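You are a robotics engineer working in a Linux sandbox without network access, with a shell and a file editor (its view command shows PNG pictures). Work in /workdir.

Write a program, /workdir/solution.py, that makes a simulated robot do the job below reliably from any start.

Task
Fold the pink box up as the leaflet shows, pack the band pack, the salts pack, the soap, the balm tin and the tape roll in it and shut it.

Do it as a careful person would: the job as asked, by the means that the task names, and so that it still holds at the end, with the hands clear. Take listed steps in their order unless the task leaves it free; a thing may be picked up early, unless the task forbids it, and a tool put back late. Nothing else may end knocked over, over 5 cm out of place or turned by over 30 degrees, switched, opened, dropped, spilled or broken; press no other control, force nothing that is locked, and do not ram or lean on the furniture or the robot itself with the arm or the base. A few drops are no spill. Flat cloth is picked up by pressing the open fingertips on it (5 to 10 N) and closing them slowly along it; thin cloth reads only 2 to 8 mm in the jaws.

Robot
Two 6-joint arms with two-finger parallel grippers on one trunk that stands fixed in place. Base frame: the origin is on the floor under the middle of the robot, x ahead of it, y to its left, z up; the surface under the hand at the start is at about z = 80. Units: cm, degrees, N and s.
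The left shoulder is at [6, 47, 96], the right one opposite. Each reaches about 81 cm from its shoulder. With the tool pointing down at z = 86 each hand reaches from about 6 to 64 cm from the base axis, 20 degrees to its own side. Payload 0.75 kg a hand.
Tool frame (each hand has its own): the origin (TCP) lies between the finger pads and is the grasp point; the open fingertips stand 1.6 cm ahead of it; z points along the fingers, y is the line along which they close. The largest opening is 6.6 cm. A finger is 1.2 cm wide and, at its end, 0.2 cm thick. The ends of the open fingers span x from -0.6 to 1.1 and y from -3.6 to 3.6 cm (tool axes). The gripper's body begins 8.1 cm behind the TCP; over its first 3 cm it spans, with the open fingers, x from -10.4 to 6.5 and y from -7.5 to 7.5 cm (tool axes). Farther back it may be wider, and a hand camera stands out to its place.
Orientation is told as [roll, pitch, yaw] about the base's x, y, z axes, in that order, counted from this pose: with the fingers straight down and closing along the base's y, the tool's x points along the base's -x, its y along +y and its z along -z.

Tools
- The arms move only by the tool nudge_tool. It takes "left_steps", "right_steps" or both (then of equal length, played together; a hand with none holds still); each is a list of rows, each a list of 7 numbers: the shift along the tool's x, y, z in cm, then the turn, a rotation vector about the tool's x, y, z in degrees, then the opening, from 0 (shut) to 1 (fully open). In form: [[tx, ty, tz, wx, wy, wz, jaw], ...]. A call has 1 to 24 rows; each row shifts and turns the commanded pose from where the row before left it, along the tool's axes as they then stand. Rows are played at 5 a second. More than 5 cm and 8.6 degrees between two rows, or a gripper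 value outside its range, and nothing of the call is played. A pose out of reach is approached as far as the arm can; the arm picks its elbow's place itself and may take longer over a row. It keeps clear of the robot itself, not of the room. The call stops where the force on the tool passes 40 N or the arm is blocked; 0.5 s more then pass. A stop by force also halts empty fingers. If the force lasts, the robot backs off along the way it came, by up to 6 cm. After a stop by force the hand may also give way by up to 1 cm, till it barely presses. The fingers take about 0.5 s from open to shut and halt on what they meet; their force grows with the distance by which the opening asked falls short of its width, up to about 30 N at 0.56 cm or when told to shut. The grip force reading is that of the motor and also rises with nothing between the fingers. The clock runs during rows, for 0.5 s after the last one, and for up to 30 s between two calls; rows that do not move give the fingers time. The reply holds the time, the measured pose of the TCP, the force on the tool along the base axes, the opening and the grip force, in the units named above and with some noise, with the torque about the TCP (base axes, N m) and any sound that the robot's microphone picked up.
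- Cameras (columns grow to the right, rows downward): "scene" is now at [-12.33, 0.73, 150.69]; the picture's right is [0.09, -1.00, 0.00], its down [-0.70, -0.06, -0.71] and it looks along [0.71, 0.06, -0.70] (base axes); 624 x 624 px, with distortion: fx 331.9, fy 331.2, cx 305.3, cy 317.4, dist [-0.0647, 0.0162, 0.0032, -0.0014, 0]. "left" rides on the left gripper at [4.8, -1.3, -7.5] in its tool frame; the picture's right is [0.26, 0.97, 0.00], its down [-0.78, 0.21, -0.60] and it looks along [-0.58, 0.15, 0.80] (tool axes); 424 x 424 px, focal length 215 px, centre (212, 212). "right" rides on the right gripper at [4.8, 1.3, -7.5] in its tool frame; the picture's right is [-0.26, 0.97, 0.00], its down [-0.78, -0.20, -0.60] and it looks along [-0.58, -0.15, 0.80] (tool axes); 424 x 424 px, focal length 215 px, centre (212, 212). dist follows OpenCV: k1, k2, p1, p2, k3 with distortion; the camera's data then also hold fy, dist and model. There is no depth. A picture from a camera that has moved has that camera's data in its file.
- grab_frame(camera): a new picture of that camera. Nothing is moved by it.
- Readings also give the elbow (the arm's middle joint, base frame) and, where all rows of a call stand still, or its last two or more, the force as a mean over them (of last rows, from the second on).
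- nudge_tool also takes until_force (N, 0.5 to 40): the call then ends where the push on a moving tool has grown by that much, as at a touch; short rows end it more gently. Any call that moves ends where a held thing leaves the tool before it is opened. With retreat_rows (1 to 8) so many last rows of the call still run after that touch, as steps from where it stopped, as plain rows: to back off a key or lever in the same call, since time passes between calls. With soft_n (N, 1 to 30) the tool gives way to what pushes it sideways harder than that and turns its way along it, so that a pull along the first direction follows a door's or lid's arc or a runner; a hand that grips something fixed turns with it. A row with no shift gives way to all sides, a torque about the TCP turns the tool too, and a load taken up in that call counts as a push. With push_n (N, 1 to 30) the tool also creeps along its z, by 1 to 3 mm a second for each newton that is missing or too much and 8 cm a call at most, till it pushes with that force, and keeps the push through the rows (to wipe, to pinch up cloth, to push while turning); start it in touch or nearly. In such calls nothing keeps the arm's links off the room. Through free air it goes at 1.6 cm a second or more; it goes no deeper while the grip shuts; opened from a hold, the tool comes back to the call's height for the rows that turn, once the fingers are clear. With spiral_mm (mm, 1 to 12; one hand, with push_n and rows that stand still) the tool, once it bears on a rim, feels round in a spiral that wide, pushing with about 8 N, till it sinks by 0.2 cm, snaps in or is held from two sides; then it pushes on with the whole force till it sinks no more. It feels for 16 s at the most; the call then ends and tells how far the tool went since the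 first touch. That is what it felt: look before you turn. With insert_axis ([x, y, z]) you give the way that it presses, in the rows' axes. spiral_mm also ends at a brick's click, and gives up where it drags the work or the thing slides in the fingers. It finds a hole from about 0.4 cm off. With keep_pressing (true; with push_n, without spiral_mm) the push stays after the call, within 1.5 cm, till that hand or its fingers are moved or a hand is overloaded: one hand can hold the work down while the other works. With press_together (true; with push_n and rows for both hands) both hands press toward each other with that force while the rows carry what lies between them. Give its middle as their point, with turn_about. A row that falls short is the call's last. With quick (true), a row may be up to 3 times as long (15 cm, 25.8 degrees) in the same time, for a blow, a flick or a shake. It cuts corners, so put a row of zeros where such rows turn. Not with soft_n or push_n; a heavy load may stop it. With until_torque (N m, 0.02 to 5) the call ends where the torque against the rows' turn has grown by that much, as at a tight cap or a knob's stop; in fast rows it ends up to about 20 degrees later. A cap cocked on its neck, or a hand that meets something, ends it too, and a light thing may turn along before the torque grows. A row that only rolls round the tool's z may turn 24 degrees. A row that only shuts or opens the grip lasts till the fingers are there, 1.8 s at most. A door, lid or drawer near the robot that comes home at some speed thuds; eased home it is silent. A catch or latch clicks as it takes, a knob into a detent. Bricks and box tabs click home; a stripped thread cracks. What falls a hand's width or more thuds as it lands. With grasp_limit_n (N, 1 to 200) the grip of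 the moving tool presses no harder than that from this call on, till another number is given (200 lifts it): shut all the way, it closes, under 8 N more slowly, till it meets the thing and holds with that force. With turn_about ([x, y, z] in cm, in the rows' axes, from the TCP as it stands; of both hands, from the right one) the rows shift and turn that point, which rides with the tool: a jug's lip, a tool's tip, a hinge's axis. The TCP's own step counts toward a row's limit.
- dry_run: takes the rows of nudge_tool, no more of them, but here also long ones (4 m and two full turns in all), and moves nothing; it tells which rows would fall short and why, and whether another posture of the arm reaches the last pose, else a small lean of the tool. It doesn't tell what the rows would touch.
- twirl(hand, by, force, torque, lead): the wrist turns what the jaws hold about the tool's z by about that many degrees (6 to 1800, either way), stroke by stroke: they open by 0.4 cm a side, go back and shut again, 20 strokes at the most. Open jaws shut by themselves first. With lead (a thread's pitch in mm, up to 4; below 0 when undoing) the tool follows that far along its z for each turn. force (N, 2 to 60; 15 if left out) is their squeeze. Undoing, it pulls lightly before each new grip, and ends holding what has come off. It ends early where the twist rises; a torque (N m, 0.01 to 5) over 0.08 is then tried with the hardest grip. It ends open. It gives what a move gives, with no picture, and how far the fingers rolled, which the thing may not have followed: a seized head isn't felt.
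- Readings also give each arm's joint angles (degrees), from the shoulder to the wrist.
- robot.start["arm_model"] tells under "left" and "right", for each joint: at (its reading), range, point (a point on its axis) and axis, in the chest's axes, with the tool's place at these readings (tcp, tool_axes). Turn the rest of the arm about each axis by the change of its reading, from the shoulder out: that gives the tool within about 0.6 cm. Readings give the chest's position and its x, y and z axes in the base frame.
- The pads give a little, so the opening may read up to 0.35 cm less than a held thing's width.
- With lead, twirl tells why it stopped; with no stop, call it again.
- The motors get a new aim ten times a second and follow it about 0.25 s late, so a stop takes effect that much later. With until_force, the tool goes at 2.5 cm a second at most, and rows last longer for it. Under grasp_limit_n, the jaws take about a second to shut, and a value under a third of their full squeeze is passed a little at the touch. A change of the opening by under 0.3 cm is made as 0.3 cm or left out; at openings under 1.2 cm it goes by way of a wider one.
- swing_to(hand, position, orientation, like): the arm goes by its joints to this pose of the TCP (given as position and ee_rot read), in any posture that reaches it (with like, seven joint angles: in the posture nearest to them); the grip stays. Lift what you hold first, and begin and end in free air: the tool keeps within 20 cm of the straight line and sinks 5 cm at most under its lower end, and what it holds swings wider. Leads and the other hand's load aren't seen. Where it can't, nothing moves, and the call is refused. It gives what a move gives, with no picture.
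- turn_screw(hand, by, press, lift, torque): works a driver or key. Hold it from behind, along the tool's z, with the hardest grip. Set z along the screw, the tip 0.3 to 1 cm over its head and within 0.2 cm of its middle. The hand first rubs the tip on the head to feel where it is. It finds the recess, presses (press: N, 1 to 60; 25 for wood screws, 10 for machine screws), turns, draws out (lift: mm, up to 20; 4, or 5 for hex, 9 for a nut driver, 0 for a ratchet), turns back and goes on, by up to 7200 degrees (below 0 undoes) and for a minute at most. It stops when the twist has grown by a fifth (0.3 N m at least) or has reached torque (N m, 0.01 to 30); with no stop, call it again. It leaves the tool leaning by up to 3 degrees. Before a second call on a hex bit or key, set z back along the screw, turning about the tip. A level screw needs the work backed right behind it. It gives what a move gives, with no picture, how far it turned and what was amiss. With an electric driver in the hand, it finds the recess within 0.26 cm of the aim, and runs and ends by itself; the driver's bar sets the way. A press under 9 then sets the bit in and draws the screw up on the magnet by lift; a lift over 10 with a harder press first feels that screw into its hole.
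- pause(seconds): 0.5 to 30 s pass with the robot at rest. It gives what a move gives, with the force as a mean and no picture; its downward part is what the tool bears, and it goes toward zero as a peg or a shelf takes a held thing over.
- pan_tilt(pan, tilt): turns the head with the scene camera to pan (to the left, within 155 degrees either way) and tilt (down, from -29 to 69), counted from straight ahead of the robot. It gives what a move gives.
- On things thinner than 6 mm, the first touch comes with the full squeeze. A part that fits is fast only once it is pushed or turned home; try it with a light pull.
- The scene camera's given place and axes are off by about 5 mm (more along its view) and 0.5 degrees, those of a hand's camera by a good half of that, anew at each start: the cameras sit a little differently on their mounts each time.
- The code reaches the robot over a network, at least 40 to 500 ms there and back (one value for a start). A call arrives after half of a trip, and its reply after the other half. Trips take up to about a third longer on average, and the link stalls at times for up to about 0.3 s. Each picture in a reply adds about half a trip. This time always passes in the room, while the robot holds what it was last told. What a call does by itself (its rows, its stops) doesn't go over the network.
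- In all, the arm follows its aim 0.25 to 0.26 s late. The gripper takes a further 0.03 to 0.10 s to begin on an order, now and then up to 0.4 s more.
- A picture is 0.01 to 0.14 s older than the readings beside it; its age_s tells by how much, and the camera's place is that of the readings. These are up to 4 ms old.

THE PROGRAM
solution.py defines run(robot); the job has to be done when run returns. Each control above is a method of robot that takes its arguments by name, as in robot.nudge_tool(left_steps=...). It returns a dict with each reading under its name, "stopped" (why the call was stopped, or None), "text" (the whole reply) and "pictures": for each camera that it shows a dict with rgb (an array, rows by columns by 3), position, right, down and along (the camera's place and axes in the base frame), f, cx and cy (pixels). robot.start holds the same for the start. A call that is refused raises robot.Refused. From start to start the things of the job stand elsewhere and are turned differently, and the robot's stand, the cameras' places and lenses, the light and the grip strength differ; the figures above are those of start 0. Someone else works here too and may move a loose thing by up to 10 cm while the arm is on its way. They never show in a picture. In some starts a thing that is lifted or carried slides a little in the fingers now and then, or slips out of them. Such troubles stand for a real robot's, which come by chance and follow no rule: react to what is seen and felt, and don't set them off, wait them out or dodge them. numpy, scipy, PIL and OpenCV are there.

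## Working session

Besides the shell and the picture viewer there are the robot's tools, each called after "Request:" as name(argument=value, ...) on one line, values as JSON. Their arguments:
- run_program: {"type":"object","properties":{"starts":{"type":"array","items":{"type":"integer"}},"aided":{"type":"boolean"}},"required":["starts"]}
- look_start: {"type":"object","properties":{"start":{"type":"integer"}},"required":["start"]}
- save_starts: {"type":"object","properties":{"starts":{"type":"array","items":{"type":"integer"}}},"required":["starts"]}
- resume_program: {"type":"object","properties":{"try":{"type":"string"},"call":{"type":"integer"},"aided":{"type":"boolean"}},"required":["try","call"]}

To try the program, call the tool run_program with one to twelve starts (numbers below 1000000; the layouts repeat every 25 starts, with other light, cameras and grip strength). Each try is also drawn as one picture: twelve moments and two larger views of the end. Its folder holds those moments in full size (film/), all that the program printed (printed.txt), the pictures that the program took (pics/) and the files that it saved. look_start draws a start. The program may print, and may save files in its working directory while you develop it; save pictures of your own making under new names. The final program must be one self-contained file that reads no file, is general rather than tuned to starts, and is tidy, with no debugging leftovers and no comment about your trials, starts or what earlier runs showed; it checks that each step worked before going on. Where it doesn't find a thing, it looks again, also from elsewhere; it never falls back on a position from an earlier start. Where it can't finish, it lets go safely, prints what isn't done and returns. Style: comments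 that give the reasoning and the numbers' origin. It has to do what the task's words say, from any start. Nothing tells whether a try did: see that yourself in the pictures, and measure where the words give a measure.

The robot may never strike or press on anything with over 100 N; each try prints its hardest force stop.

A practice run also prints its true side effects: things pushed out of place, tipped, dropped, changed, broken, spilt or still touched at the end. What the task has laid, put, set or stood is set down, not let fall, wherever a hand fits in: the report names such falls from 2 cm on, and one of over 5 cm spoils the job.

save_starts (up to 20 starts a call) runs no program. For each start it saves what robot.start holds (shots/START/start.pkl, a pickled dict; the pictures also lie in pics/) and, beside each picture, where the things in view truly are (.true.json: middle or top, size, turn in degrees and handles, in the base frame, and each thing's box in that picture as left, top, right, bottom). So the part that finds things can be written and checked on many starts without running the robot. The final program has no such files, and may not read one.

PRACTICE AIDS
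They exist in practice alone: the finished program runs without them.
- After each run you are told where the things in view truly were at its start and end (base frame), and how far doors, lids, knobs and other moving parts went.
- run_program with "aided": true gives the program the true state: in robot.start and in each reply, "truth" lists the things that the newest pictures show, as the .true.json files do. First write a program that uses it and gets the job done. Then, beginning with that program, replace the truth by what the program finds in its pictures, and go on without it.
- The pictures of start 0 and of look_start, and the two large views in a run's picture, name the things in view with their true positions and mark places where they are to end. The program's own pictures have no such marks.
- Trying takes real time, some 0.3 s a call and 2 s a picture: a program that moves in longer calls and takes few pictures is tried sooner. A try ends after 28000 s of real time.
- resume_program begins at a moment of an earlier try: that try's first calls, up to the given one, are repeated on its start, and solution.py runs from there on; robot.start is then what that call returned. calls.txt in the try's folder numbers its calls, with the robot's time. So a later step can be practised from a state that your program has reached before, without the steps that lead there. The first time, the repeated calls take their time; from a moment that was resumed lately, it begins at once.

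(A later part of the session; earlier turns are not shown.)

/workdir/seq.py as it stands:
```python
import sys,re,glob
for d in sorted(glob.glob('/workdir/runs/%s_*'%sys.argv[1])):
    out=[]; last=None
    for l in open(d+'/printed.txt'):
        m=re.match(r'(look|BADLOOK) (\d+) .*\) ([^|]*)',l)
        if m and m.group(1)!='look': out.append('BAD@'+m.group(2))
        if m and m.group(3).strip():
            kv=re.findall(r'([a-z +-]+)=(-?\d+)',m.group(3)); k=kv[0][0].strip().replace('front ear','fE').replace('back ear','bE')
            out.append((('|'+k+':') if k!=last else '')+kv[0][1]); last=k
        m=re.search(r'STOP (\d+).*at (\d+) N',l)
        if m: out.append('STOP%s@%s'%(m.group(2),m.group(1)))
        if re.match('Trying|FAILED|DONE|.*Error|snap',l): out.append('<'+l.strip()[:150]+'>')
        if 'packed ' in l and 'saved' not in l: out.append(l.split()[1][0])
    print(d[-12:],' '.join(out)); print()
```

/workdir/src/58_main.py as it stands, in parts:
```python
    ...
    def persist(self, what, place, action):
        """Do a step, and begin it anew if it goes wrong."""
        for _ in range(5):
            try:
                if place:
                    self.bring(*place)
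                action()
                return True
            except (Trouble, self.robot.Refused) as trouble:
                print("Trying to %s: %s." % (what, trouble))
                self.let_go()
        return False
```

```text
truly, at the start (base frame, cm): pink box middle [45.3, 22.3, 80.1], turned 6.0 degrees; band pack middle [39.4, -18.9, 81.5], turned 179.0 degrees; pink box inside top [45.2, 22.4, 80.3], turned 6.0 degrees; salts pack middle [40.0, -11.5, 81.6], turned 172.0 degrees; soap middle [40.4, -4.2, 81.3], turned 178.0 degrees; balm tin middle [29.8, -14.8, 81.3], turned 176.0 degrees; tape roll middle [30.4, -6.3, 81.6], turned 176.0 degrees; pink box left front ear middle [32.8, 10.2, 80.1], turned to -0.0 degrees (shut 90.0, open 0.0); pink box left side middle [31.7, 20.9, 80.1], turned to 0.0 degrees (shut 90.0, open 0.0); pink box front wall middle [46.4, 11.7, 80.1], turned to -0.0 degrees (shut 90.0, open 0.0); dark goods tray middle [35.3, -11.1, 80.5], turned 176.0 degrees; pink box wall top middle [46.6, 8.9, 80.1], turned to -0.0 degrees (shut 90.0, open 0.0); pink box inner wall middle [46.9, 6.2, 80.1], turned to -0.0 degrees (shut 90.0, open 0.0); pink box left back ear middle [30.7, 31.4, 80.1], turned to 0.0 degrees (shut 90.0, open 0.0); start key middle [53.1, -14.5, 85.9], slid to -0.0 (shut 0.0, open 0.2); add key middle [53.1, -10.5, 85.9], slid to -0.0 (shut 0.0, open 0.2)
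truly, at the end (base frame, cm): pink box middle [42.3, 24.9, 80.2], turned -6.0 degrees; band pack middle [39.4, -18.9, 81.5], turned 179.0 degrees; pink box inside top [42.3, 25.0, 80.3], turned -6.0 degrees; salts pack middle [40.0, -11.5, 81.6], turned 172.0 degrees; soap middle [40.4, -4.2, 81.3], turned 178.0 degrees; balm tin middle [29.8, -14.8, 81.3], turned 176.0 degrees; tape roll middle [30.4, -6.3, 81.6], turned 176.0 degrees; pink box right lid wing middle [55.5, 44.6, 82.0], turned to 81.1 degrees (shut 90.0, open 0.0); pink box lid middle [44.5, 45.5, 80.1], turned to -0.0 degrees (shut 90.0, open 0.0); pink box right back ear middle [51.5, 31.6, 82.6], turned to 93.6 degrees (shut 90.0, open 0.0); pink box lid flap middle [45.6, 55.1, 80.2], turned to 0.2 degrees (shut 90.0, open 0.0); pink box back wall middle [43.5, 35.4, 80.1], turned to 0.0 degrees (shut 90.0, open 0.0); pink box right side middle [53.4, 23.7, 82.6], turned to 89.8 degrees (shut 90.0, open 0.0); pink box left back ear middle [34.8, 34.4, 82.6], turned to 72.3 degrees (shut 90.0, open 0.0); pink box left lid wing middle [32.1, 47.1, 80.2], turned to 1.0 degrees (shut 90.0, open 0.0); yoga block middle [61.5, 68.5, 83.8], turned -9.0 degrees
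truly, parts that move: pink box left front ear turns from 90 (shut) to 0 (open) degrees: -0 at the start, -48.4 to 147.7 on the way, 89.6 at the end; pink box left side turns from 90 (shut) to 0 (open) degrees: 0 at the start, 0 to 151.7 on the way, 90.2 at the end; pink box front wall turns from 90 (shut) to 0 (open) degrees: -0 at the start, -0.4 to 90.5 on the way, 89.4 at the end; pink box wall top turns from 90 (shut) to 0 (open) degrees: -0 at the start, -0.2 to 156.8 on the way, 95 at the end; pink box inner wall turns from 90 (shut) to 0 (open) degrees: -0 at the start, -1 to 109 on the way, 84.2 at the end; pink box left back ear turns from 90 (shut) to 0 (open) degrees: 0 at the start, -48.4 to 136.7 on the way, 72.3 at the end; start key slides from 0 (shut) to 2 (open) mm: -0 at the start, -0 to -0 on the way, -0 at the end; add key slides from 0 (shut) to 2 (open) mm: -0 at the start, -0 to -0 on the way, -0 at the end

start 109: the program ran to its end; ended at 1868 s after 809 calls; force stops 1, the hardest at 40 N; side effects: none; picture: runs/079_start109/film.png
truly, at the start (base frame, cm): pink box middle [45.3, 28.3, 80.1], turned 7.0 degrees; band pack middle [29.6, 2.0, 81.5], turned 2.0 degrees; pink box inside top [45.3, 28.5, 80.3], turned 7.0 degrees; salts pack middle [29.3, -5.4, 81.6], turned -5.0 degrees; soap middle [29.3, -12.7, 81.3], turned 1.0 degrees; balm tin middle [39.4, -1.7, 81.3], turned -1.0 degrees; tape roll middle [39.2, -10.2, 81.6], turned -1.0 degrees; dark goods tray middle [34.1, -5.6, 80.5], turned -1.0 degrees; start key middle [53.1, -4.5, 85.9], slid to -0.0 (shut 0.0, open 0.2); clear key middle [53.1, -8.5, 85.9], slid to -0.0 (shut 0.0, open 0.2); add key middle [53.1, -0.5, 85.9], slid to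 -0.0 (shut 0.0, open 0.2); hold timer middle [52.5, -4.5, 82.9], turned -90.0 degrees; pink box left front ear middle [33.1, 16.0, 80.1], turned to -0.0 degrees (shut 90.0, open 0.0); pink box left side middle [31.8, 26.7, 80.1], turned to 0.0 degrees (shut 90.0, open 0.0); strap ring middle [49.7, -14.5, 80.2], turned 0.0 degrees; pink box inner wall middle [47.2, 12.2, 80.1], turned to -0.0 degrees (shut 90.0, open 0.0)
truly, at the end (base frame, cm): pink box middle [40.4, 20.8, 80.1], turned -13.0 degrees; band pack middle [29.6, 2.0, 81.5], turned 2.0 degrees; pink box inside top [40.5, 20.9, 80.3], turned -13.0 degrees; salts pack middle [29.3, -5.4, 81.6], turned -5.0 degrees; soap middle [29.3, -12.7, 81.3], turned 1.0 degrees; balm tin middle [39.4, -1.7, 81.3], turned -1.0 degrees; tape roll middle [39.2, -10.2, 81.6], turned -1.0 degrees; pink box right lid wing middle [55.8, 38.8, 82.0], turned to 82.5 degrees (shut 90.0, open 0.0); pink box right back ear middle [50.3, 26.3, 82.6], turned to 95.0 degrees (shut 90.0, open 0.0); pink box lid middle [45.1, 41.0, 80.1], turned to -0.0 degrees (shut 90.0, open 0.0); pink box back wall middle [42.8, 31.1, 80.1], turned to 0.0 degrees (shut 90.0, open 0.0); pink box lid flap middle [47.3, 50.4, 80.2], turned to 0.2 degrees (shut 90.0, open 0.0); pink box right side middle [51.3, 18.2, 82.6], turned to 89.5 degrees (shut 90.0, open 0.0); pink box left back ear middle [34.1, 31.0, 82.6], turned to 74.0 degrees (shut 90.0, open 0.0); card box leaflet middle [78.4, 34.0, 93.3], turned -79.0 degrees; pink box left lid wing middle [32.9, 44.1, 80.2], turned to 0.3 degrees (shut 90.0, open 0.0)
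truly, parts that move: start key slides from 0 (shut) to 2 (open) mm: -0 at the start, -0 to -0 on the way, -0 at the end; clear key slides from 0 (shut) to 2 (open) mm: -0 at the start, -0 to -0 on the way, -0 at the end; add key slides from 0 (shut) to 2 (open) mm: -0 at the start, -0 to -0 on the way, -0 at the end; pink box left front ear turns from 90 (shut) to 0 (open) degrees: -0 at the start, -38 to 141.4 on the way, 89.6 at the end; pink box left side turns from 90 (shut) to 0 (open) degrees: 0 at the start, 0 to 149.1 on the way, 90.1 at the end; pink box inner wall turns from 90 (shut) to 0 (open) degrees: -0 at the start, -1.1 to 108.2 on the way, 86.8 at the end; pink box left back ear turns from 90 (shut) to 0 (open) degrees: 0 at the start, -38 to 137.7 on the way, 74 at the end; pink box front wall turns from 90 (shut) to 0 (open) degrees: -0 at the start, -0.1 to 90.7 on the way, 89.4 at the end

start 110: the program ran to its end; ended at 1486 s after 835 calls; force stops 5, the hardest at 47 N; side effects: none; picture: runs/079_start110/film.png
truly, at the start (base frame, cm): pink box middle [48.8, 10.9, 80.1], turned -8.0 degrees; band pack middle [47.1, -16.3, 81.5], turned -87.0 degrees; pink box inside top [48.8, 11.0, 80.3], turned -8.0 degrees; salts pack middle [39.7, -16.1, 81.6], turned -94.0 degrees; soap middle [32.4, -16.1, 81.3], turned -88.0 degrees; balm tin middle [43.6, -26.1, 81.3], turned -90.0 degrees; tape roll middle [35.1, -26.1, 81.6], turned -90.0 degrees; dark goods tray middle [39.6, -20.9, 80.5], turned -90.0 degrees; pink box left front ear middle [33.7, 2.2, 80.1], turned to -0.0 degrees (shut 90.0, open 0.0); add key middle [58.1, -20.5, 85.9], slid to -0.0 (shut 0.0, open 0.2); start key middle [58.1, -24.5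, 85.9], slid to -0.0 (shut 0.0, open 0.2); pink box left side middle [35.3, 12.9, 80.1], turned to 0.0 degrees (shut 90.0, open 0.0); clear key middle [58.1, -28.5, 85.9], slid to -0.0 (shut 0.0, open 0.2); hold timer middle [57.5, -24.5, 82.9], turned -90.0 degrees; pink box inner wall middle [46.4, -5.1, 80.1], turned to -0.0 degrees (shut 90.0, open 0.0); pink box front wall middle [47.2, 0.3, 80.1], turned to -0.0 degrees (shut 90.0, open 0.0)
truly, at the end (base frame, cm): pink box inside top [40.3, 23.0, 80.3], turned 0.0 degrees; pink box wall top middle [40.3, 14.9, 85.0], turned to 91.9 degrees (shut 90.0, open 0.0); pink box lid middle [40.3, 23.5, 84.9], turned to 93.4 degrees (shut 90.0, open 0.0); pink box lid flap middle [40.3, 15.8, 82.8], turned to 86.3 degrees (shut 90.0, open 0.0); pink box inner wall middle [40.3, 15.3, 82.6], turned to 87.2 degrees (shut 90.0, open 0.0); pink box front wall middle [40.3, 14.6, 82.6], turned to 89.4 degrees (shut 90.0, open 0.0); pink box left lid wing middle [30.0, 23.2, 83.1], turned to 102.7 degrees (shut 90.0, open 0.0); pink box left side middle [29.2, 22.8, 82.6], turned to 90.4 degrees (shut 90.0, open 0.0); pink box right side middle [51.5, 22.8, 82.6], turned to 89.4 degrees (shut 90.0, open 0.0); pink box back wall middle [40.3, 31.1, 82.6], turned to 87.6 degrees (shut 90.0, open 0.0); dark goods tray middle [39.6, -20.9, 80.5], turned -90.0 degrees; clear key middle [58.1, -28.5, 85.9], slid to -0.0 (shut 0.0, open 0.2); strap ring middle [54.7, -34.5, 80.2], turned 0.0 degrees; start key middle [58.1, -24.5, 85.9], slid to -0.0 (shut 0.0, open 0.2); hold timer middle [57.5, -24.5, 82.9], turned -90.0 degrees; add key middle [58.1, -20.5, 85.9], slid to -0.0 (shut 0.0, open 0.2)
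truly, parts that move: pink box left front ear turns from 90 (shut) to 0 (open) degrees: -0 at the start, -42.1 to 146.9 on the way, 89.6 at the end; add key slides from 0 (shut) to 2 (open) mm: -0 at the start, -0 to -0 on the way, -0 at the end; start key slides from 0 (shut) to 2 (open) mm: -0 at the start, -0 to -0 on the way, -0 at the end; pink box left side turns from 90 (shut) to 0 (open) degrees: 0 at the start, 0 to 150.1 on the way, 90.4 at the end; clear key slides from 0 (shut) to 2 (open) mm: -0 at the start, -0 to -0 on the way, -0 at the end; pink box inner wall turns from 90 (shut) to 0 (open) degrees: -0 at the start, -1.3 to 103.8 on the way, 87.2 at the end; pink box front wall turns from 90 (shut) to 0 (open) degrees: -0 at the start, -0.1 to 90.8 on the way, 89.4 at the end; pink box wall top turns from 90 (shut) to 0 (open) degrees: -0 at the start, -0 to 148.2 on the way, 91.9 at the end

start 112: the program ran to its end; ended at 1600 s after 893 calls; force stops 9, the hardest at 58 N; side effects: none; picture: runs/079_start112/film.png
truly, at the start (base frame, cm): pink box middle [37.5, 15.6, 80.1], turned -12.0 degrees; band pack middle [43.4, -15.1, 81.5], turned -88.0 degrees; pink box inside top [37.5, 15.8, 80.3], turned -12.0 degrees; salts pack middle [36.0, -14.8, 81.6], turned -95.0 degrees; soap middle [28.7, -14.8, 81.3], turned -89.0 degrees; balm tin middle [39.7, -24.9, 81.3], turned -91.0 degrees; tape roll middle [31.2, -24.8, 81.6], turned -91.0 degrees; pink box front wall middle [35.3, 5.2, 80.1], turned to -0.0 degrees (shut 90.0, open 0.0); pink box wall top middle [34.7, 2.5, 80.1], turned to -0.0 degrees (shut 90.0, open 0.0); pink box inner wall middle [34.2, -0.2, 80.1], turned to -0.0 degrees (shut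 90.0, open 0.0); pink box left front ear middle [22.0, 7.9, 80.1], turned to -0.0 degrees (shut 90.0, open 0.0); pink box left side middle [24.2, 18.4, 80.1], turned to 0.0 degrees (shut 90.0, open 0.0); pink box right front ear middle [48.6, 2.3, 80.1], turned to -0.0 degrees (shut 90.0, open 0.0); pink box right side middle [50.8, 12.8, 80.1], turned to 0.0 degrees (shut 90.0, open 0.0); pink box back wall middle [39.7, 26.0, 80.1], turned to -0.0 degrees (shut 90.0, open 0.0); pink box left back ear middle [26.4, 28.8, 80.1], turned to 0.0 degrees (shut 90.0, open 0.0)
truly, at the end (base frame, cm): pink box middle [40.8, 20.3, 80.1], turned 2.0 degrees; band pack middle [36.2, 22.6, 81.4], turned 4.0 degrees; pink box inside top [40.8, 20.5, 80.3], turned 2.0 degrees; salts pack middle [34.8, 17.3, 81.5], turned 1.0 degrees; soap middle [44.7, 23.0, 81.2], turned 1.0 degrees; balm tin middle [41.5, 17.1, 81.2], turned 2.0 degrees; tape roll middle [46.8, 17.2, 81.5], turned -6.0 degrees; pink box wall top middle [41.1, 12.5, 85.0], turned to 93.0 degrees (shut 90.0, open 0.0); pink box front wall middle [41.1, 12.2, 82.6], turned to 89.4 degrees (shut 90.0, open 0.0); pink box left side middle [29.7, 20.0, 82.6], turned to 90.4 degrees (shut 90.0, open 0.0); pink box right side middle [52.0, 20.7, 82.6], turned to 89.6 degrees (shut 90.0, open 0.0); dark goods tray middle [35.8, -19.6, 80.5], turned -91.0 degrees; pink box left back ear middle [32.2, 27.6, 82.6], turned to 95.0 degrees (shut 90.0, open 0.0); middle bench drawer middle [45.0, 15.0, 66.8], slid to 0.0 (shut 0.0, open 36.0); pink box right back ear middle [49.0, 28.1, 82.6], turned to 97.1 degrees (shut 90.0, open 0.0); add key middle [53.1, -20.5, 85.9], slid to -0.0 (shut 0.0, open 0.2)
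truly, parts that move: pink box front wall turns from 90 (shut) to 0 (open) degrees: -0 at the start, -0.1 to 90.6 on the way, 89.4 at the end; pink box wall top turns from 90 (shut) to 0 (open) degrees: -0 at the start, -0.1 to 146.6 on the way, 93 at the end; pink box inner wall turns from 90 (shut) to 0 (open) degrees: -0 at the start, -1 to 104.4 on the way, 86.3 at the end; pink box left front ear turns from 90 (shut) to 0 (open) degrees: -0 at the start, -53.3 to 150.6 on the way, 89.6 at the end; pink box left side turns from 90 (shut) to 0 (open) degrees: 0 at the start, 0 to 153.1 on the way, 90.4 at the end; pink box right front ear turns from 90 (shut) to 0 (open) degrees: -0 at the start, -58.3 to 142.4 on the way, 89.6 at the end; pink box right side turns from 90 (shut) to 0 (open) degrees: 0 at the start, 0 to 154.5 on the way, 89.6 at the end; pink box back wall turns from 90 (shut) to 0 (open) degrees: -0 at the start, -1.1 to 90.7 on the way, 31.4 at the end

start 113: the program ran to its end; ended at 1450 s after 803 calls; force stops 2, the hardest at 54 N; side effects: none; picture: runs/079_start113/film.png
truly, at the start (base frame, cm): pink box middle [41.4, 32.0, 80.1], turned 8.0 degrees; band pack middle [48.5, 0.6, 81.5], turned -87.0 degrees; pink box inside top [41.3, 32.2, 80.3], turned 8.0 degrees; salts pack middle [41.1, 0.8, 81.6], turned -94.0 degrees; soap middle [33.8, 0.7, 81.3], turned -88.0 degrees; balm tin middle [45.0, -9.2, 81.3], turned -90.0 degrees; tape roll middle [36.5, -9.2, 81.6], turned -90.0 degrees; dark goods tray middle [41.0, -4.0, 80.5], turned -90.0 degrees; add key middle [58.1, -5.5, 85.9], slid to -0.0 (shut 0.0, open 0.2); start key middle [58.1, -9.5, 85.9], slid to -0.0 (shut 0.0, open 0.2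); pink box left front ear middle [29.3, 19.5, 80.1], turned to -0.0 degrees (shut 90.0, open 0.0); pink box left side middle [27.9, 30.2, 80.1], turned to 0.0 degrees (shut 90.0, open 0.0); clear key middle [58.1, -13.5, 85.9], slid to -0.0 (shut 0.0, open 0.2); pink box front wall middle [42.8, 21.5, 80.1], turned to -0.0 degrees (shut 90.0, open 0.0); hold timer middle [57.5, -9.5, 82.9], turned -90.0 degrees; pink box wall top middle [43.2, 18.7, 80.1], turned to -0.0 degrees (shut 90.0, open 0.0)
truly, at the end (base frame, cm): pink box middle [39.0, 24.1, 80.1], turned -2.0 degrees; pink box inside top [39.0, 24.3, 80.3], turned -2.0 degrees; pink box wall top middle [38.8, 16.3, 85.0], turned to 91.6 degrees (shut 90.0, open 0.0); pink box lid middle [39.0, 24.8, 85.0], turned to 93.1 degrees (shut 90.0, open 0.0); pink box lid flap middle [38.8, 17.1, 82.8], turned to 86.5 degrees (shut 90.0, open 0.0); pink box inner wall middle [38.8, 16.6, 82.6], turned to 87.5 degrees (shut 90.0, open 0.0); pink box front wall middle [38.8, 15.9, 82.6], turned to 89.4 degrees (shut 90.0, open 0.0); pink box left lid wing middle [28.7, 24.8, 83.1], turned to 102.5 degrees (shut 90.0, open 0.0); pink box left side middle [27.9, 24.4, 82.6], turned to 90.2 degrees (shut 90.0, open 0.0); pink box right side middle [50.2, 23.8, 82.6], turned to 89.4 degrees (shut 90.0, open 0.0); pink box back wall middle [39.3, 32.4, 82.6], turned to 87.5 degrees (shut 90.0, open 0.0); dark goods tray middle [41.0, -4.0, 80.5], turned -90.0 degrees; add key middle [58.1, -5.5, 85.9], slid to -0.0 (shut 0.0, open 0.2); strap ring middle [54.7, -19.5, 80.2], turned 0.0 degrees; start key middle [58.1, -9.5, 85.9], slid to -0.0 (shut 0.0, open 0.2); clear key middle [58.1, -13.5, 85.9], slid to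 -0.0 (shut 0.0, open 0.2)
truly, parts that move: add key slides from 0 (shut) to 2 (open) mm: -0 at the start, -0 to -0 on the way, -0 at the end; start key slides from 0 (shut) to 2 (open) mm: -0 at the start, -0 to -0 on the way, -0 at the end; pink box left front ear turns from 90 (shut) to 0 (open) degrees: -0 at the start, -30.5 to 151.4 on the way, 89.6 at the end; pink box left side turns from 90 (shut) to 0 (open) degrees: 0 at the start, 0 to 148.7 on the way, 90.2 at the end; clear key slides from 0 (shut) to 2 (open) mm: -0 at the start, -0 to -0 on the way, -0 at the end; pink box front wall turns from 90 (shut) to 0 (open) degrees: -0 at the start, -0.4 to 90.8 on the way, 89.4 at the end; pink box wall top turns from 90 (shut) to 0 (open) degrees: -0 at the start, -0 to 129.6 on the way, 91.6 at the end; pink box inner wall turns from 90 (shut) to 0 (open) degrees: -0 at the start, -1.1 to 109.7 on the way, 87.5 at the end

start 118: the program ran to its end; ended at 994 s after 589 calls; force stops 2, the hardest at 58 N; side effects: none; picture: runs/079_start118/film.png
truly, at the start (base frame, cm): pink box middle [45.0, 18.4, 80.1], turned 6.0 degrees; band pack middle [34.2, -12.8, 81.5], turned 10.0 degrees; pink box inside top [45.0, 18.5, 80.3], turned 6.0 degrees; salts pack middle [34.9, -20.2, 81.6], turned 3.0 degrees; soap middle [35.9, -27.4, 81.3], turned 9.0 degrees; balm tin middle [44.4, -15.1, 81.3], turned 7.0 degrees; tape roll middle [45.4, -23.5, 81.6], turned 7.0 degrees; dark goods tray middle [39.7, -19.7, 80.5], turned 7.0 degrees; pink box left front ear middle [32.6, 6.3, 80.1], turned to -0.0 degrees (shut 90.0, open 0.0); clear key middle [58.1, -23.5, 85.9], slid to -0.0 (shut 0.0, open 0.2); start key middle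 [58.1, -19.5, 85.9], slid to -0.0 (shut 0.0, open 0.2); pink box left side middle [31.5, 17.0, 80.1], turned to 0.0 degrees (shut 90.0, open 0.0); add key middle [58.1, -15.5, 85.9], slid to -0.0 (shut 0.0, open 0.2); hold timer middle [57.5, -19.5, 82.9], turned -90.0 degrees; pink box front wall middle [46.1, 7.8, 80.1], turned to -0.0 degrees (shut 90.0, open 0.0); pink box wall top middle [46.3, 5.0, 80.1], turned to -0.0 degrees (shut 90.0, open 0.0)
truly, at the end (base frame, cm): pink box middle [40.1, 22.8, 80.2], turned 4.0 degrees; band pack middle [34.2, -12.8, 81.5], turned 10.0 degrees; pink box inside top [40.1, 23.0, 80.3], turned 4.0 degrees; salts pack middle [34.9, -20.2, 81.6], turned 3.0 degrees; soap middle [35.9, -27.4, 81.3], turned 9.0 degrees; balm tin middle [44.4, -15.1, 81.3], turned 7.0 degrees; tape roll middle [45.4, -23.5, 81.6], turned 7.0 degrees; pink box inner wall middle [40.9, 10.3, 83.5], turned to 11.0 degrees (shut 90.0, open 0.0); pink box right front ear middle [49.2, 15.0, 83.0], turned to 79.0 degrees (shut 90.0, open 0.0); pink box left front ear middle [32.1, 13.1, 82.6], turned to 62.1 degrees (shut 90.0, open 0.0); pink box front wall middle [40.8, 12.2, 80.3], turned to 3.6 degrees (shut 90.0, open 0.0); pink box wall top middle [40.9, 9.8, 80.8], turned to 88.3 degrees (shut 90.0, open 0.0); pink box left side middle [29.0, 22.1, 82.6], turned to 89.8 degrees (shut 90.0, open 0.0); pink box right side middle [51.5, 23.5, 82.6], turned to 82.5 degrees (shut 90.0, open 0.0); pink box left back ear middle [31.0, 30.9, 82.6], turned to 73.4 degrees (shut 90.0, open 0.0); pink box right back ear middle [48.4, 32.0, 82.9], turned to 71.6 degrees (shut 90.0, open 0.0)
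truly, parts that move: pink box left front ear turns from 90 (shut) to 0 (open) degrees: -0 at the start, -41.8 to 147 on the way, 62.1 at the end; clear key slides from 0 (shut) to 2 (open) mm: -0 at the start, -0 to -0 on the way, -0 at the end; start key slides from 0 (shut) to 2 (open) mm: -0 at the start, -0 to -0 on the way, -0 at the end; pink box left side turns from 90 (shut) to 0 (open) degrees: 0 at the start, 0 to 149.9 on the way, 89.8 at the end; add key slides from 0 (shut) to 2 (open) mm: -0 at the start, -0 to -0 on the way, -0 at the end; pink box front wall turns from 90 (shut) to 0 (open) degrees: -0 at the start, -11.1 to 89.1 on the way, 3.6 at the end; pink box wall top turns from 90 (shut) to 0 (open) degrees: -0 at the start, -0 to 155.9 on the way, 88.3 at the end; pink box inner wall turns from 90 (shut) to 0 (open) degrees: -0 at the start, -1.3 to 29.2 on the way, 11 at the end

start 121: the program ran to its end; ended at 1536 s after 791 calls; force stops 0; side effects: none; picture: runs/079_start121/film.png
truly, at the start (base frame, cm): pink box middle [49.8, 25.8, 80.1], turned 36.0 degrees; band pack middle [53.5, -4.4, 81.5], turned -87.0 degrees; pink box inside top [49.7, 26.0, 80.3], turned 36.0 degrees; salts pack middle [46.1, -4.2, 81.6], turned -94.0 degrees; soap middle [38.8, -4.3, 81.3], turned -88.0 degrees; balm tin middle [50.0, -14.2, 81.3], turned -90.0 degrees; tape roll middle [41.5, -14.2, 81.6], turned -90.0 degrees; pink box left side middle [38.8, 17.8, 80.1], turned to 0.0 degrees (shut 90.0, open 0.0); pink box left back ear middle [32.6, 26.4, 80.1], turned to 0.0 degrees (shut 90.0, open 0.0); pink box left front ear middle [45.1, 9.1, 80.1], turned to -0.0 degrees (shut 90.0, open 0.0); pink box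 back wall middle [43.5, 34.4, 80.1], turned to -0.0 degrees (shut 90.0, open 0.0); pink box left lid wing middle [27.2, 35.4, 80.1], turned to 0.0 degrees (shut 90.0, open 0.0); pink box front wall middle [56.0, 17.2, 80.1], turned to -0.0 degrees (shut 90.0, open 0.0); pink box wall top middle [57.7, 15.0, 80.1], turned to -0.0 degrees (shut 90.0, open 0.0); pink box lid middle [37.6, 42.6, 80.1], turned to -0.0 degrees (shut 90.0, open 0.0); dark goods tray middle [46.0, -9.0, 80.5], turned -90.0 degrees
truly, at the end (base frame, cm): pink box inside top [39.9, 22.4, 80.3], turned 1.0 degrees; pink box wall top middle [40.1, 14.4, 85.0], turned to 91.3 degrees (shut 90.0, open 0.0); pink box lid middle [39.9, 22.9, 84.7], turned to 94.6 degrees (shut 90.0, open 0.0); pink box inner wall middle [40.1, 14.7, 82.6], turned to 87.9 degrees (shut 90.0, open 0.0); pink box front wall middle [40.1, 14.0, 82.6], turned to 89.4 degrees (shut 90.0, open 0.0); pink box lid flap middle [40.1, 15.2, 82.4], turned to 85.2 degrees (shut 90.0, open 0.0); pink box left lid wing middle [29.7, 22.5, 82.9], turned to 102.7 degrees (shut 90.0, open 0.0); pink box left side middle [28.9, 22.0, 82.6], turned to 91.5 degrees (shut 90.0, open 0.0); pink box back wall middle [39.8, 30.5, 82.6], turned to 87.9 degrees (shut 90.0, open 0.0); pink box right side middle [51.1, 22.4, 82.6], turned to 89.7 degrees (shut 90.0, open 0.0); dark goods tray middle [46.0, -9.0, 80.5], turned -90.0 degrees; strap ring middle [59.7, -24.5, 80.2], turned 0.0 degrees; clear key middle [63.1, -18.6, 85.9], slid to -0.0 (shut 0.0, open 0.2); add key middle [63.1, -10.6, 85.9], slid to -0.0 (shut 0.0, open 0.2); middle bench drawer middle [55.0, 25.0, 66.8], slid to 0.0 (shut 0.0, open 36.0); start key middle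 [63.1, -14.6, 85.9], slid to -0.0 (shut 0.0, open 0.2)
truly, parts that move: pink box left side turns from 90 (shut) to 0 (open) degrees: 0 at the start, 0 to 147.9 on the way, 91.5 at the end; pink box left back ear turns from 90 (shut) to 0 (open) degrees: 0 at the start, -27.8 to 166.6 on the way, 93.5 at the end; pink box left front ear turns from 90 (shut) to 0 (open) degrees: -0 at the start, -27.8 to 146.6 on the way, 89.6 at the end; pink box back wall turns from 90 (shut) to 0 (open) degrees: -0 at the start, -1.2 to 90.7 on the way, 87.9 at the end; pink box left lid wing turns from 90 (shut) to 0 (open) degrees: 0 at the start, 0 to 172 on the way, 102.7 at the end; pink box front wall turns from 90 (shut) to 0 (open) degrees: -0 at the start, -0.9 to 90.6 on the way, 89.4 at the end; pink box wall top turns from 90 (shut) to 0 (open) degrees: -0 at the start, -0 to 133.9 on the way, 91.3 at the end; pink box lid turns from 90 (shut) to 0 (open) degrees: -0 at the start, -0.4 to 94.6 on the way, 94.6 at the end

start 123: the program ran to its end; ended at 1494 s after 837 calls; force stops 3, the hardest at 46 N; side effects: none; picture: runs/079_start123/film.png
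truly, at the start (base frame, cm): pink box middle [41.4, 20.3, 80.1], turned -2.0 degrees; band pack middle [38.8, -27.5, 81.5], turned -176.0 degrees; pink box inside top [41.4, 20.5, 80.3], turned -2.0 degrees; salts pack middle [38.9, -20.1, 81.6], turned 177.0 degrees; soap middle [38.6, -12.8, 81.3], turned -177.0 degrees; balm tin middle [28.9, -24.3, 81.3], turned -179.0 degrees; tape roll middle [28.7, -15.8, 81.6], turned -179.0 degrees; pink box front wall middle [41.0, 9.7, 80.1], turned to -0.0 degrees (shut 90.0, open 0.0); pink box wall top middle [40.9, 6.9, 80.1], turned to -0.0 degrees (shut 90.0, open 0.0); pink box left front ear middle [27.4, 10.0, 80.1], turned to -0.0 degrees (shut 90.0, open 0.0); pink box inner wall middle [40.9, 4.2, 80.1], turned to -0.0 degrees (shut 90.0, open 0.0); dark goods tray middle [34.1, -20.2, 80.5], turned -179.0 degrees; clear key middle [53.1, -18.5, 85.9], slid to -0.0 (shut 0.0, open 0.2); pink box left side middle [27.8, 20.7, 80.1], turned to 0.0 degrees (shut 90.0, open 0.0); start key middle [53.1, -14.5, 85.9], slid to -0.0 (shut 0.0, open 0.2); add key middle [53.1, -10.5, 85.9], slid to -0.0 (shut 0.0, open 0.2)
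truly, at the end (base frame, cm): pink box middle [43.1, 27.5, 80.1], turned 0.0 degrees; band pack middle [38.8, -27.5, 81.5], turned -176.0 degrees; pink box inside top [43.1, 27.7, 80.3], turned 0.0 degrees; salts pack middle [38.9, -20.1, 81.6], turned 177.0 degrees; soap middle [38.6, -12.8, 81.3], turned -177.0 degrees; balm tin middle [28.9, -24.3, 81.3], turned -179.0 degrees; tape roll middle [28.7, -15.8, 81.6], turned -179.0 degrees; pink box right lid wing middle [53.9, 48.6, 82.0], turned to 82.3 degrees (shut 90.0, open 0.0); pink box right back ear middle [51.5, 35.1, 82.6], turned to 96.4 degrees (shut 90.0, open 0.0); pink box lid middle [43.0, 48.2, 80.1], turned to -0.0 degrees (shut 90.0, open 0.0); pink box back wall middle [43.0, 38.1, 80.1], turned to -0.0 degrees (shut 90.0, open 0.0); pink box lid flap middle [42.9, 57.9, 80.2], turned to 0.3 degrees (shut 90.0, open 0.0); pink box right side middle [54.3, 27.6, 82.6], turned to 89.2 degrees (shut 90.0, open 0.0); pink box left back ear middle [34.6, 36.0, 82.6], turned to 74.3 degrees (shut 90.0, open 0.0); pink box left lid wing middle [30.4, 48.4, 80.2], turned to 0.3 degrees (shut 90.0, open 0.0); yoga block middle [61.5, 68.5, 83.8], turned -9.0 degrees
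truly, parts that move: pink box front wall turns from 90 (shut) to 0 (open) degrees: -0 at the start, -0.2 to 90.6 on the way, 89.4 at the end; pink box wall top turns from 90 (shut) to 0 (open) degrees: -0 at the start, -0 to 129.8 on the way, 90.3 at the end; pink box left front ear turns from 90 (shut) to 0 (open) degrees: -0 at the start, -27.8 to 149.2 on the way, 89.6 at the end; pink box inner wall turns from 90 (shut) to 0 (open) degrees: -0 at the start, -0.9 to 105.8 on the way, 88.9 at the end; clear key slides from 0 (shut) to 2 (open) mm: -0 at the start, -0 to -0 on the way, -0 at the end; pink box left side turns from 90 (shut) to 0 (open) degrees: 0 at the start, -0.1 to 147.9 on the way, 90.9 at the end; start key slides from 0 (shut) to 2 (open) mm: -0 at the start, -0 to -0 on the way, -0 at the end; add key slides from 0 (shut) to 2 (open) mm: -0 at the start, -0 to -0 on the way, -0 at the end

start 124: the program ran to its end; ended at 1448 s after 669 calls; force stops 3, the hardest at 40 N; side effects: none; picture: runs/079_start124/film.png
truly, at the start (base frame, cm): pink box middle [51.8, 17.2, 80.1], turned 21.0 degrees; band pack middle [48.5, -9.4, 81.5], turned -87.0 degrees; pink box inside top [51.7, 17.4, 80.3], turned 21.0 degrees; salts pack middle [41.1, -9.2, 81.6], turned -94.0 degrees; soap middle [33.8, -9.3, 81.3], turned -88.0 degrees; balm tin middle [45.0, -19.2, 81.3], turned -90.0 degrees; tape roll middle [36.5, -19.2, 81.6], turned -90.0 degrees; pink box left side middle [39.1, 12.4, 80.1], turned to 0.0 degrees (shut 90.0, open 0.0); pink box left back ear middle [35.3, 22.3, 80.1], turned to 0.0 degrees (shut 90.0, open 0.0); pink box left front ear middle [42.9, 2.3, 80.1], turned to -0.0 degrees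 (shut 90.0, open 0.0); dark goods tray middle [41.0, -14.0, 80.5], turned -90.0 degrees; pink box left lid wing middle [32.6, 32.4, 80.1], turned to 0.0 degrees (shut 90.0, open 0.0); pink box back wall middle [48.0, 27.2, 80.1], turned to -0.0 degrees (shut 90.0, open 0.0); pink box front wall middle [55.6, 7.3, 80.1], turned to -0.0 degrees (shut 90.0, open 0.0); pink box wall top middle [56.6, 4.7, 80.1], turned to -0.0 degrees (shut 90.0, open 0.0); add key middle [58.1, -15.5, 85.9], slid to -0.0 (shut 0.0, open 0.2)
truly, at the end (base frame, cm): pink box middle [42.0, 26.2, 80.2], turned 1.0 degrees; band pack middle [48.5, -9.5, 81.5], turned -87.0 degrees; pink box inside top [42.0, 26.4, 80.3], turned 1.0 degrees; salts pack middle [41.1, -9.3, 81.6], turned -94.0 degrees; soap middle [33.8, -9.3, 81.3], turned -88.0 degrees; balm tin middle [45.0, -19.3, 81.3], turned -90.0 degrees; tape roll middle [36.5, -19.3, 81.6], turned -90.0 degrees; pink box right lid wing middle [52.5, 47.5, 82.0], turned to 83.0 degrees (shut 90.0, open 0.0); pink box right back ear middle [50.3, 34.1, 82.6], turned to 91.9 degrees (shut 90.0, open 0.0); pink box lid middle [41.6, 46.9, 80.1], turned to 0.0 degrees (shut 90.0, open 0.0); pink box back wall middle [41.8, 36.8, 80.2], turned to -0.1 degrees (shut 90.0, open 0.0); pink box lid flap middle [41.4, 56.6, 80.2], turned to 0.5 degrees (shut 90.0, open 0.0); pink box right side middle [53.1, 26.4, 82.6], turned to 89.4 degrees (shut 90.0, open 0.0); pink box left back ear middle [33.4, 34.6, 82.6], turned to 75.4 degrees (shut 90.0, open 0.0); pink box left lid wing middle [29.0, 47.0, 80.2], turned to 0.5 degrees (shut 90.0, open 0.0); yoga block middle [66.5, 63.5, 83.8], turned -9.0 degrees
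truly, parts that move: pink box left side turns from 90 (shut) to 0 (open) degrees: 0 at the start, 0 to 151.4 on the way, 90.7 at the end; pink box left back ear turns from 90 (shut) to 0 (open) degrees: 0 at the start, -47.4 to 140.8 on the way, 75.4 at the end; pink box left front ear turns from 90 (shut) to 0 (open) degrees: -0 at the start, -47.4 to 144.9 on the way, 89.6 at the end; pink box left lid wing turns from 90 (shut) to 0 (open) degrees: 0 at the start, 0 to 0.5 on the way, 0.5 at the end; pink box back wall turns from 90 (shut) to 0 (open) degrees: -0 at the start, -1.1 to 0.2 on the way, -0.1 at the end; pink box front wall turns from 90 (shut) to 0 (open) degrees: -0 at the start, -0.1 to 90.6 on the way, 89.4 at the end; pink box wall top turns from 90 (shut) to 0 (open) degrees: -0 at the start, -0.1 to 138.6 on the way, 92.1 at the end; add key slides from 0 (shut) to 2 (open) mm: -0 at the start, -0 to -0 on the way, -0 at the end
```

```bash
cd /workdir; python3 seq.py 079 | sed 's/Trying to //g; s/<snap.*//' | cut -c1-900
```

```text
079_start104 |side-:-1 5 23 47 84 89 90 91 |side+:-1 -0 1 6 18 39 <fold up the far side: the box has crept away.> |side-:89 91 |side+:39 80 91 |side-:90 91 |fE+:-29 81 |bE+:-19 74 |side-:90 91 |fE-:-24 72 <fold in the near ears: the box has crept away.> |side-:79 91 |fE-:71 |bE-:-27 82 |side-:76 92 |top:-0 7 16 25 51 84 |side-:89 91 |front:-0 20 STOP40@352 39 |side+:79 90 |side-:82 91 |front:36 89 |bE+:74 96 |wing+:-0 19 83 65 73 73 73 74 <fold up the far wing: the box has crept away.> 78 75 76 77 78 78 78 79 78 78 <fold up the far wing: the box has crept away.> 79 79 103 |flap:0 11 23 65 |bE-:79 96 |wing-:1 13 37 92 102 T T T BAD@797 T T |flap:66 |lid:-1 STOP56@853 |flap:77 <shut the lid: the lid does not stay down.>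 80 <shut the lid: a pose is out of the left arm's reach.> 68 BAD@899 <shut the lid: a pose is out of the left arm's reach.> 78 <shut the lid: a pose is out of the left arm'

079_start106 |side-:-0 20 38 81 89 90 89 |side+:-0 4 24 46 88 |side-:89 90 |fE+:-13 73 |bE+:-11 73 |side-:89 88 |fE-:-24 78 <fold in the near ears: the box has crept away.> |side-:76 91 |fE-:78 |bE-:-20 73 |side-:72 90 |top:1 8 15 25 38 80 |front:-1 18 36 43 |side+:78 87 |side-:83 91 |front:48 89 |bE+:73 98 |wing+:0 0 23 STOP45@389 21 82 66 68 69 69 70 71 71 72 73 75 76 <fold up the far wing: the wing+ panel would not fold.> 77 101 |flap:1 22 67 |bE-:72 93 |wing-:5 23 87 102 STOP49@619 T T <pack the goods: the left arm was stopped on its way.> T T T |flap:65 |lid:0 STOP45@848 |flap:80 <shut the lid: the lid does not stay down.> 75 <shut the lid: a pose is out of the left arm's reach.> BAD@884 75 BAD@887 76 BAD@890 76 87 <shut the lid: a pose is out of the left arm's reach.> 74 BAD@923 <shut the lid: a pose is out of the left arm's reach.> 78 <shut the lid: a pose is out of the left arm's

079_start107 |side-:-1 -1 1 21 36 80 88 89 89 |side+:1 0 0 0 2 1 <fold up the far side: the box has crept away.> |side-:89 90 |side+:2 3 19 42 87 |side-:89 90 |fE+:-8 72 |bE+:-8 73 |fE-:-21 71 <fold in the near ears: the box has crept away.> |side-:75 90 |fE-:69 |bE-:-22 75 |side-:74 91 |top:2 7 14 23 46 84 |side-:88 89 |front:0 16 34 41 |side+:77 85 BAD@390 |side-:79 78 BAD@401 85 92 |front:38 BAD@413 89 |bE+:73 96 |wing+:1 23 88 72 73 73 73 74 74 75 75 75 76 76 77 77 <fold up the far wing: the wing+ panel would not fold.> 78 78 78 102 |flap:-0 19 65 |bE-:74 94 |wing-:4 24 91 103 T T T T T |flap:65 |lid:1 85 

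079_start108 |side-:-1 18 35 83 88 89 90 |side+:0 9 27 46 85 89 |side-:90 90 |fE+:-25 78 |bE+:-16 74 |side-:89 90 |fE-:-24 79 <fold in the near ears: the box has crept away.> |side-:78 92 |fE-:78 |bE-:-20 74 |side-:72 90 |top:-0 8 16 29 52 89 |side-:90 89 |front:-1 18 34 43 |side+:81 87 |side-:85 91 |front:41 89 |bE+:73 95 |wing+:2 22 90 73 75 74 74 75 75 76 78 <fold up the far wing: the box has crept away.> 77 79 76 76 77 77 77 79 77 <fold up the far wing: the box has crept away.> 77 80 77 80 77 78 81 80 78 <fold up the far wing: the box has crept away.> 79 78 81 78 79 79 80 79 79 <fold up the far wing: the box has crept away.> 80 79 80 80 80 79 80 80 80 79 <fold up the far wing: the box has crept away.> <FAILED wing+> 

079_start109 |side-:0 6 25 61 86 87 87 |side+:-1 -1 0 14 32 <fold up the far side: the box has crept away.> |side-:86 87 |side+:36 84 93 |side-:86 87 |fE+:-27 78 |bE+:-18 76 |side-:86 87 |fE-:-17 75 <fold in the near ears: the box has crept away.> |side-:74 87 |fE-:74 |bE-:-18 76 |side-:71 90 |top:1 7 15 24 48 84 |side-:88 88 |front:-1 19 36 41 |side+:84 92 |side-:82 89 |front:43 90 |bE+:76 97 |wing+:1 21 81 74 75 75 77 STOP40@457 78 78 78 79 80 81 <fold up the far wing: the box has crept away.> 81 81 80 81 81 81 82 82 <fold up the far wing: the box has crept away.> 82 81 82 81 82 81 82 82 <fold up the far wing: the box has crept away.> 82 81 81 81 81 81 81 82 <fold up the far wing: the box has crept away.> 82 82 81 81 81 82 82 82 <fold up the far wing: the box has crept away.> <FAILED wing+> 

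079_start110 |side-:-1 5 22 58 88 88 89 |side+:1 1 21 STOP40@97 21 42 STOP40@112 42 83 92 |side-:88 88 |fE+:-30 78 |bE+:-19 74 |fE-:-19 78 <fold in the near ears: the box has crept away.> |side-:74 90 |fE-:77 |bE-:-18 77 |side-:72 90 |top:0 -0 8 15 26 44 86 |side-:89 90 |front:-1 16 33 STOP40@325 36 |side+:85 88 |side-:85 90 |front:37 STOP47@374 50 |inner:16 <roll the front wall over: the front wall did not lock.> |side-:89 89 |front:51 89 |bE+:73 96 |wing+:-0 23 86 70 71 102 |flap:-0 3 21 67 |bE-:75 94 |wing-:3 STOP47@573 3 21 78 102 T T T T T |flap:69 |lid:1 87 

079_start112 |side-:-1 2 21 39 81 90 91 91 |side+:-0 3 18 33 <fold up the far side: the box has crept away.> |side-:91 91 |side+:34 85 91 |side-:91 91 |fE+:-31 75 |bE+:-19 74 |side-:90 90 |fE-:-27 80 <fold in the near ears: the box has crept away.> |side-:78 90 |fE-:79 |bE-:-23 78 |side-:75 91 |top:2 8 16 26 40 80 |front:1 20 31 42 |side-:84 91 |front:44 STOP58@358 52 |inner:4 <roll the front wall over: the front wall did not lock.> |side-:90 89 |front:52 89 |bE+:74 98 |wing+:3 17 53 98 |flap:0 15 53 75 |bE-:76 96 |wing-:3 STOP46@566 3 21 81 102 T T T T T |flap:74 |lid:2 STOP48@789 |flap:80 <shut the lid: the lid does not stay down.> BAD@805 87 87 BAD@818 STOP40@822 <shut the lid: the left arm was stopped on its way.> STOP40@826 74 BAD@846 BAD@849 STOP40@853 <shut the lid: the left arm was stopped on its way.> STOP40@862 <shut the lid: the left arm was stopped on its way.> 72 STOP40@887 

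079_start113 |side-:-1 2 5 STOP47@35 5 5 6 7 <fold up the near side: the box has crept away.> 7 9 21 26 <fold up the near side: the box has crept away.> 26 39 79 86 87 85 |side+:2 7 22 42 84 91 |side-:85 87 |fE+:-30 80 |bE+:-19 73 |side-:87 87 |fE-:-13 80 <fold in the near ears: the box has crept away.> |side-:72 88 |fE-:78 |bE-:-15 75 |side-:70 89 |top:2 7 13 20 30 70 |side-:89 89 |front:-1 16 27 43 |side+:81 87 |side-:80 89 |front:43 BAD@422 STOP54@437 47 |inner:8 <roll the front wall over: the front wall did not lock.> |side-:88 88 |front:50 BAD@480 BAD@483 BAD@486 90 |bE+:72 96 |wing+:2 15 41 96 |flap:-0 2 23 73 |bE-:74 95 |wing-:-0 21 70 102 T T T T T |flap:73 BAD@763 |lid:1 90 

079_start118 |side-:0 20 38 83 88 87 88 |side+:0 11 26 50 85 91 |side-:88 89 |fE+:-30 78 |bE+:-19 73 |side-:88 89 88 89 |fE-:-20 76 <fold in the near ears: the box has crept away.> |side-:76 90 |fE-:73 |bE-:-22 75 |side-:72 89 |top:0 6 13 25 42 77 |side-:88 90 |front:3 19 40 |side+:79 87 |side-:80 90 |front:35 STOP58@354 50 |inner:7 <roll the front wall over: the front wall did not lock.> |side-:88 88 |front:50 STOP45@410 39 |inner:4 <roll the front wall over: the front wall did not lock.> |side-:88 89 |front:39 49 |inner:101 <roll the front wall over: the front wall did not lock.> |side-:88 88 |front:52 37 |inner:101 <roll the front wall over: the front wall did not lock.> |front:38 34 |inner:99 <roll the front wall over: the front wall did not lock.> <FAILED roll> 

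079_start121 |side-:0 7 19 31 36 79 <fold up the near side: the box has crept away.> 79 87 87 89 |side+:0 14 31 79 86 |side-:88 89 |fE+:-10 74 |bE+:-9 74 |fE-:-12 78 |bE-:-14 76 |side-:73 89 |top:-0 -0 1 -0 0 1 7 12 17 24 39 <crease the front wall's top: the box has crept away.> |side-:89 89 |top:39 72 |side-:89 89 |front:-1 17 32 44 |side+:77 86 |side-:82 88 |front:43 89 |bE+:74 96 |wing+:1 1 13 31 96 |flap:0 23 72 |bE-:75 97 |wing-:2 14 33 80 102 T T T T T |flap:72 |lid:0 90 

079_start123 |side-:0 -0 STOP46@27 -0 -1 -1 -0 -0 -0 -0 -0 -0 2 <fold up the near side: the box has crept away.> 2 4 5 8 8 17 <fold up the near side: the box has crept away.> 17 24 37 71 <fold up the near side: the box has crept away.> 71 86 87 87 86 |side+:2 17 39 STOP46@275 39 83 92 |side-:86 87 |fE+:-30 89 |bE+:-19 74 <fold in the far ears: the box has crept away.> |side-:87 86 |fE+:75 |bE+:74 |side-:86 88 |fE-:-12 78 <fold in the near ears: the box has crept away.> |side-:75 89 |fE-:76 |bE-:-14 76 |side-:70 88 |top:-0 9 15 24 42 72 |side-:89 90 |front:-1 11 23 36 <fold up the front wall: the box has crept away.> |side-:80 89 |front:34 45 |side+:80 90 |side-:87 89 |front:46 89 |bE+:73 98 |wing+:1 1 -0 1 <fold up the far wing: the box has crept away.> 0 13 34 92 75 <fold up the far wing: the box has crept away.> 75 STOP40@731 75 75 80 <fold up the far wing: the box has crept away.> 80 

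079_start124 |side-:1 12 26 57 84 89 90 89 |side+:0 3 17 42 STOP40@106 42 81 91 |side-:88 89 |fE+:-29 78 |bE+:-18 74 |side-:89 89 |fE-:-23 78 <fold in the near ears: the box has crept away.> |side-:76 91 |fE-:77 |bE-:-20 78 |side-:73 89 |top:2 9 17 24 41 <crease the front wall's top: the box has crept away.> |side-:90 90 |top:42 80 |front:-1 19 36 43 |side+:82 90 |side-:83 91 |front:46 90 |bE+:72 94 |wing+:0 3 3 2 -1 <fold up the far wing: the box has crept away.> 0 15 39 93 STOP40@497 74 75 <fold up the far wing: the box has crept away.> 76 76 76 77 STOP40@557 77 <fold up the far wing: the box has crept away.> 77 77 77 77 77 <fold up the far wing: the box has crept away.> 78 77 77 77 82 <fold up the far wing: the box has crept away.> <FAILED wing+> 
```

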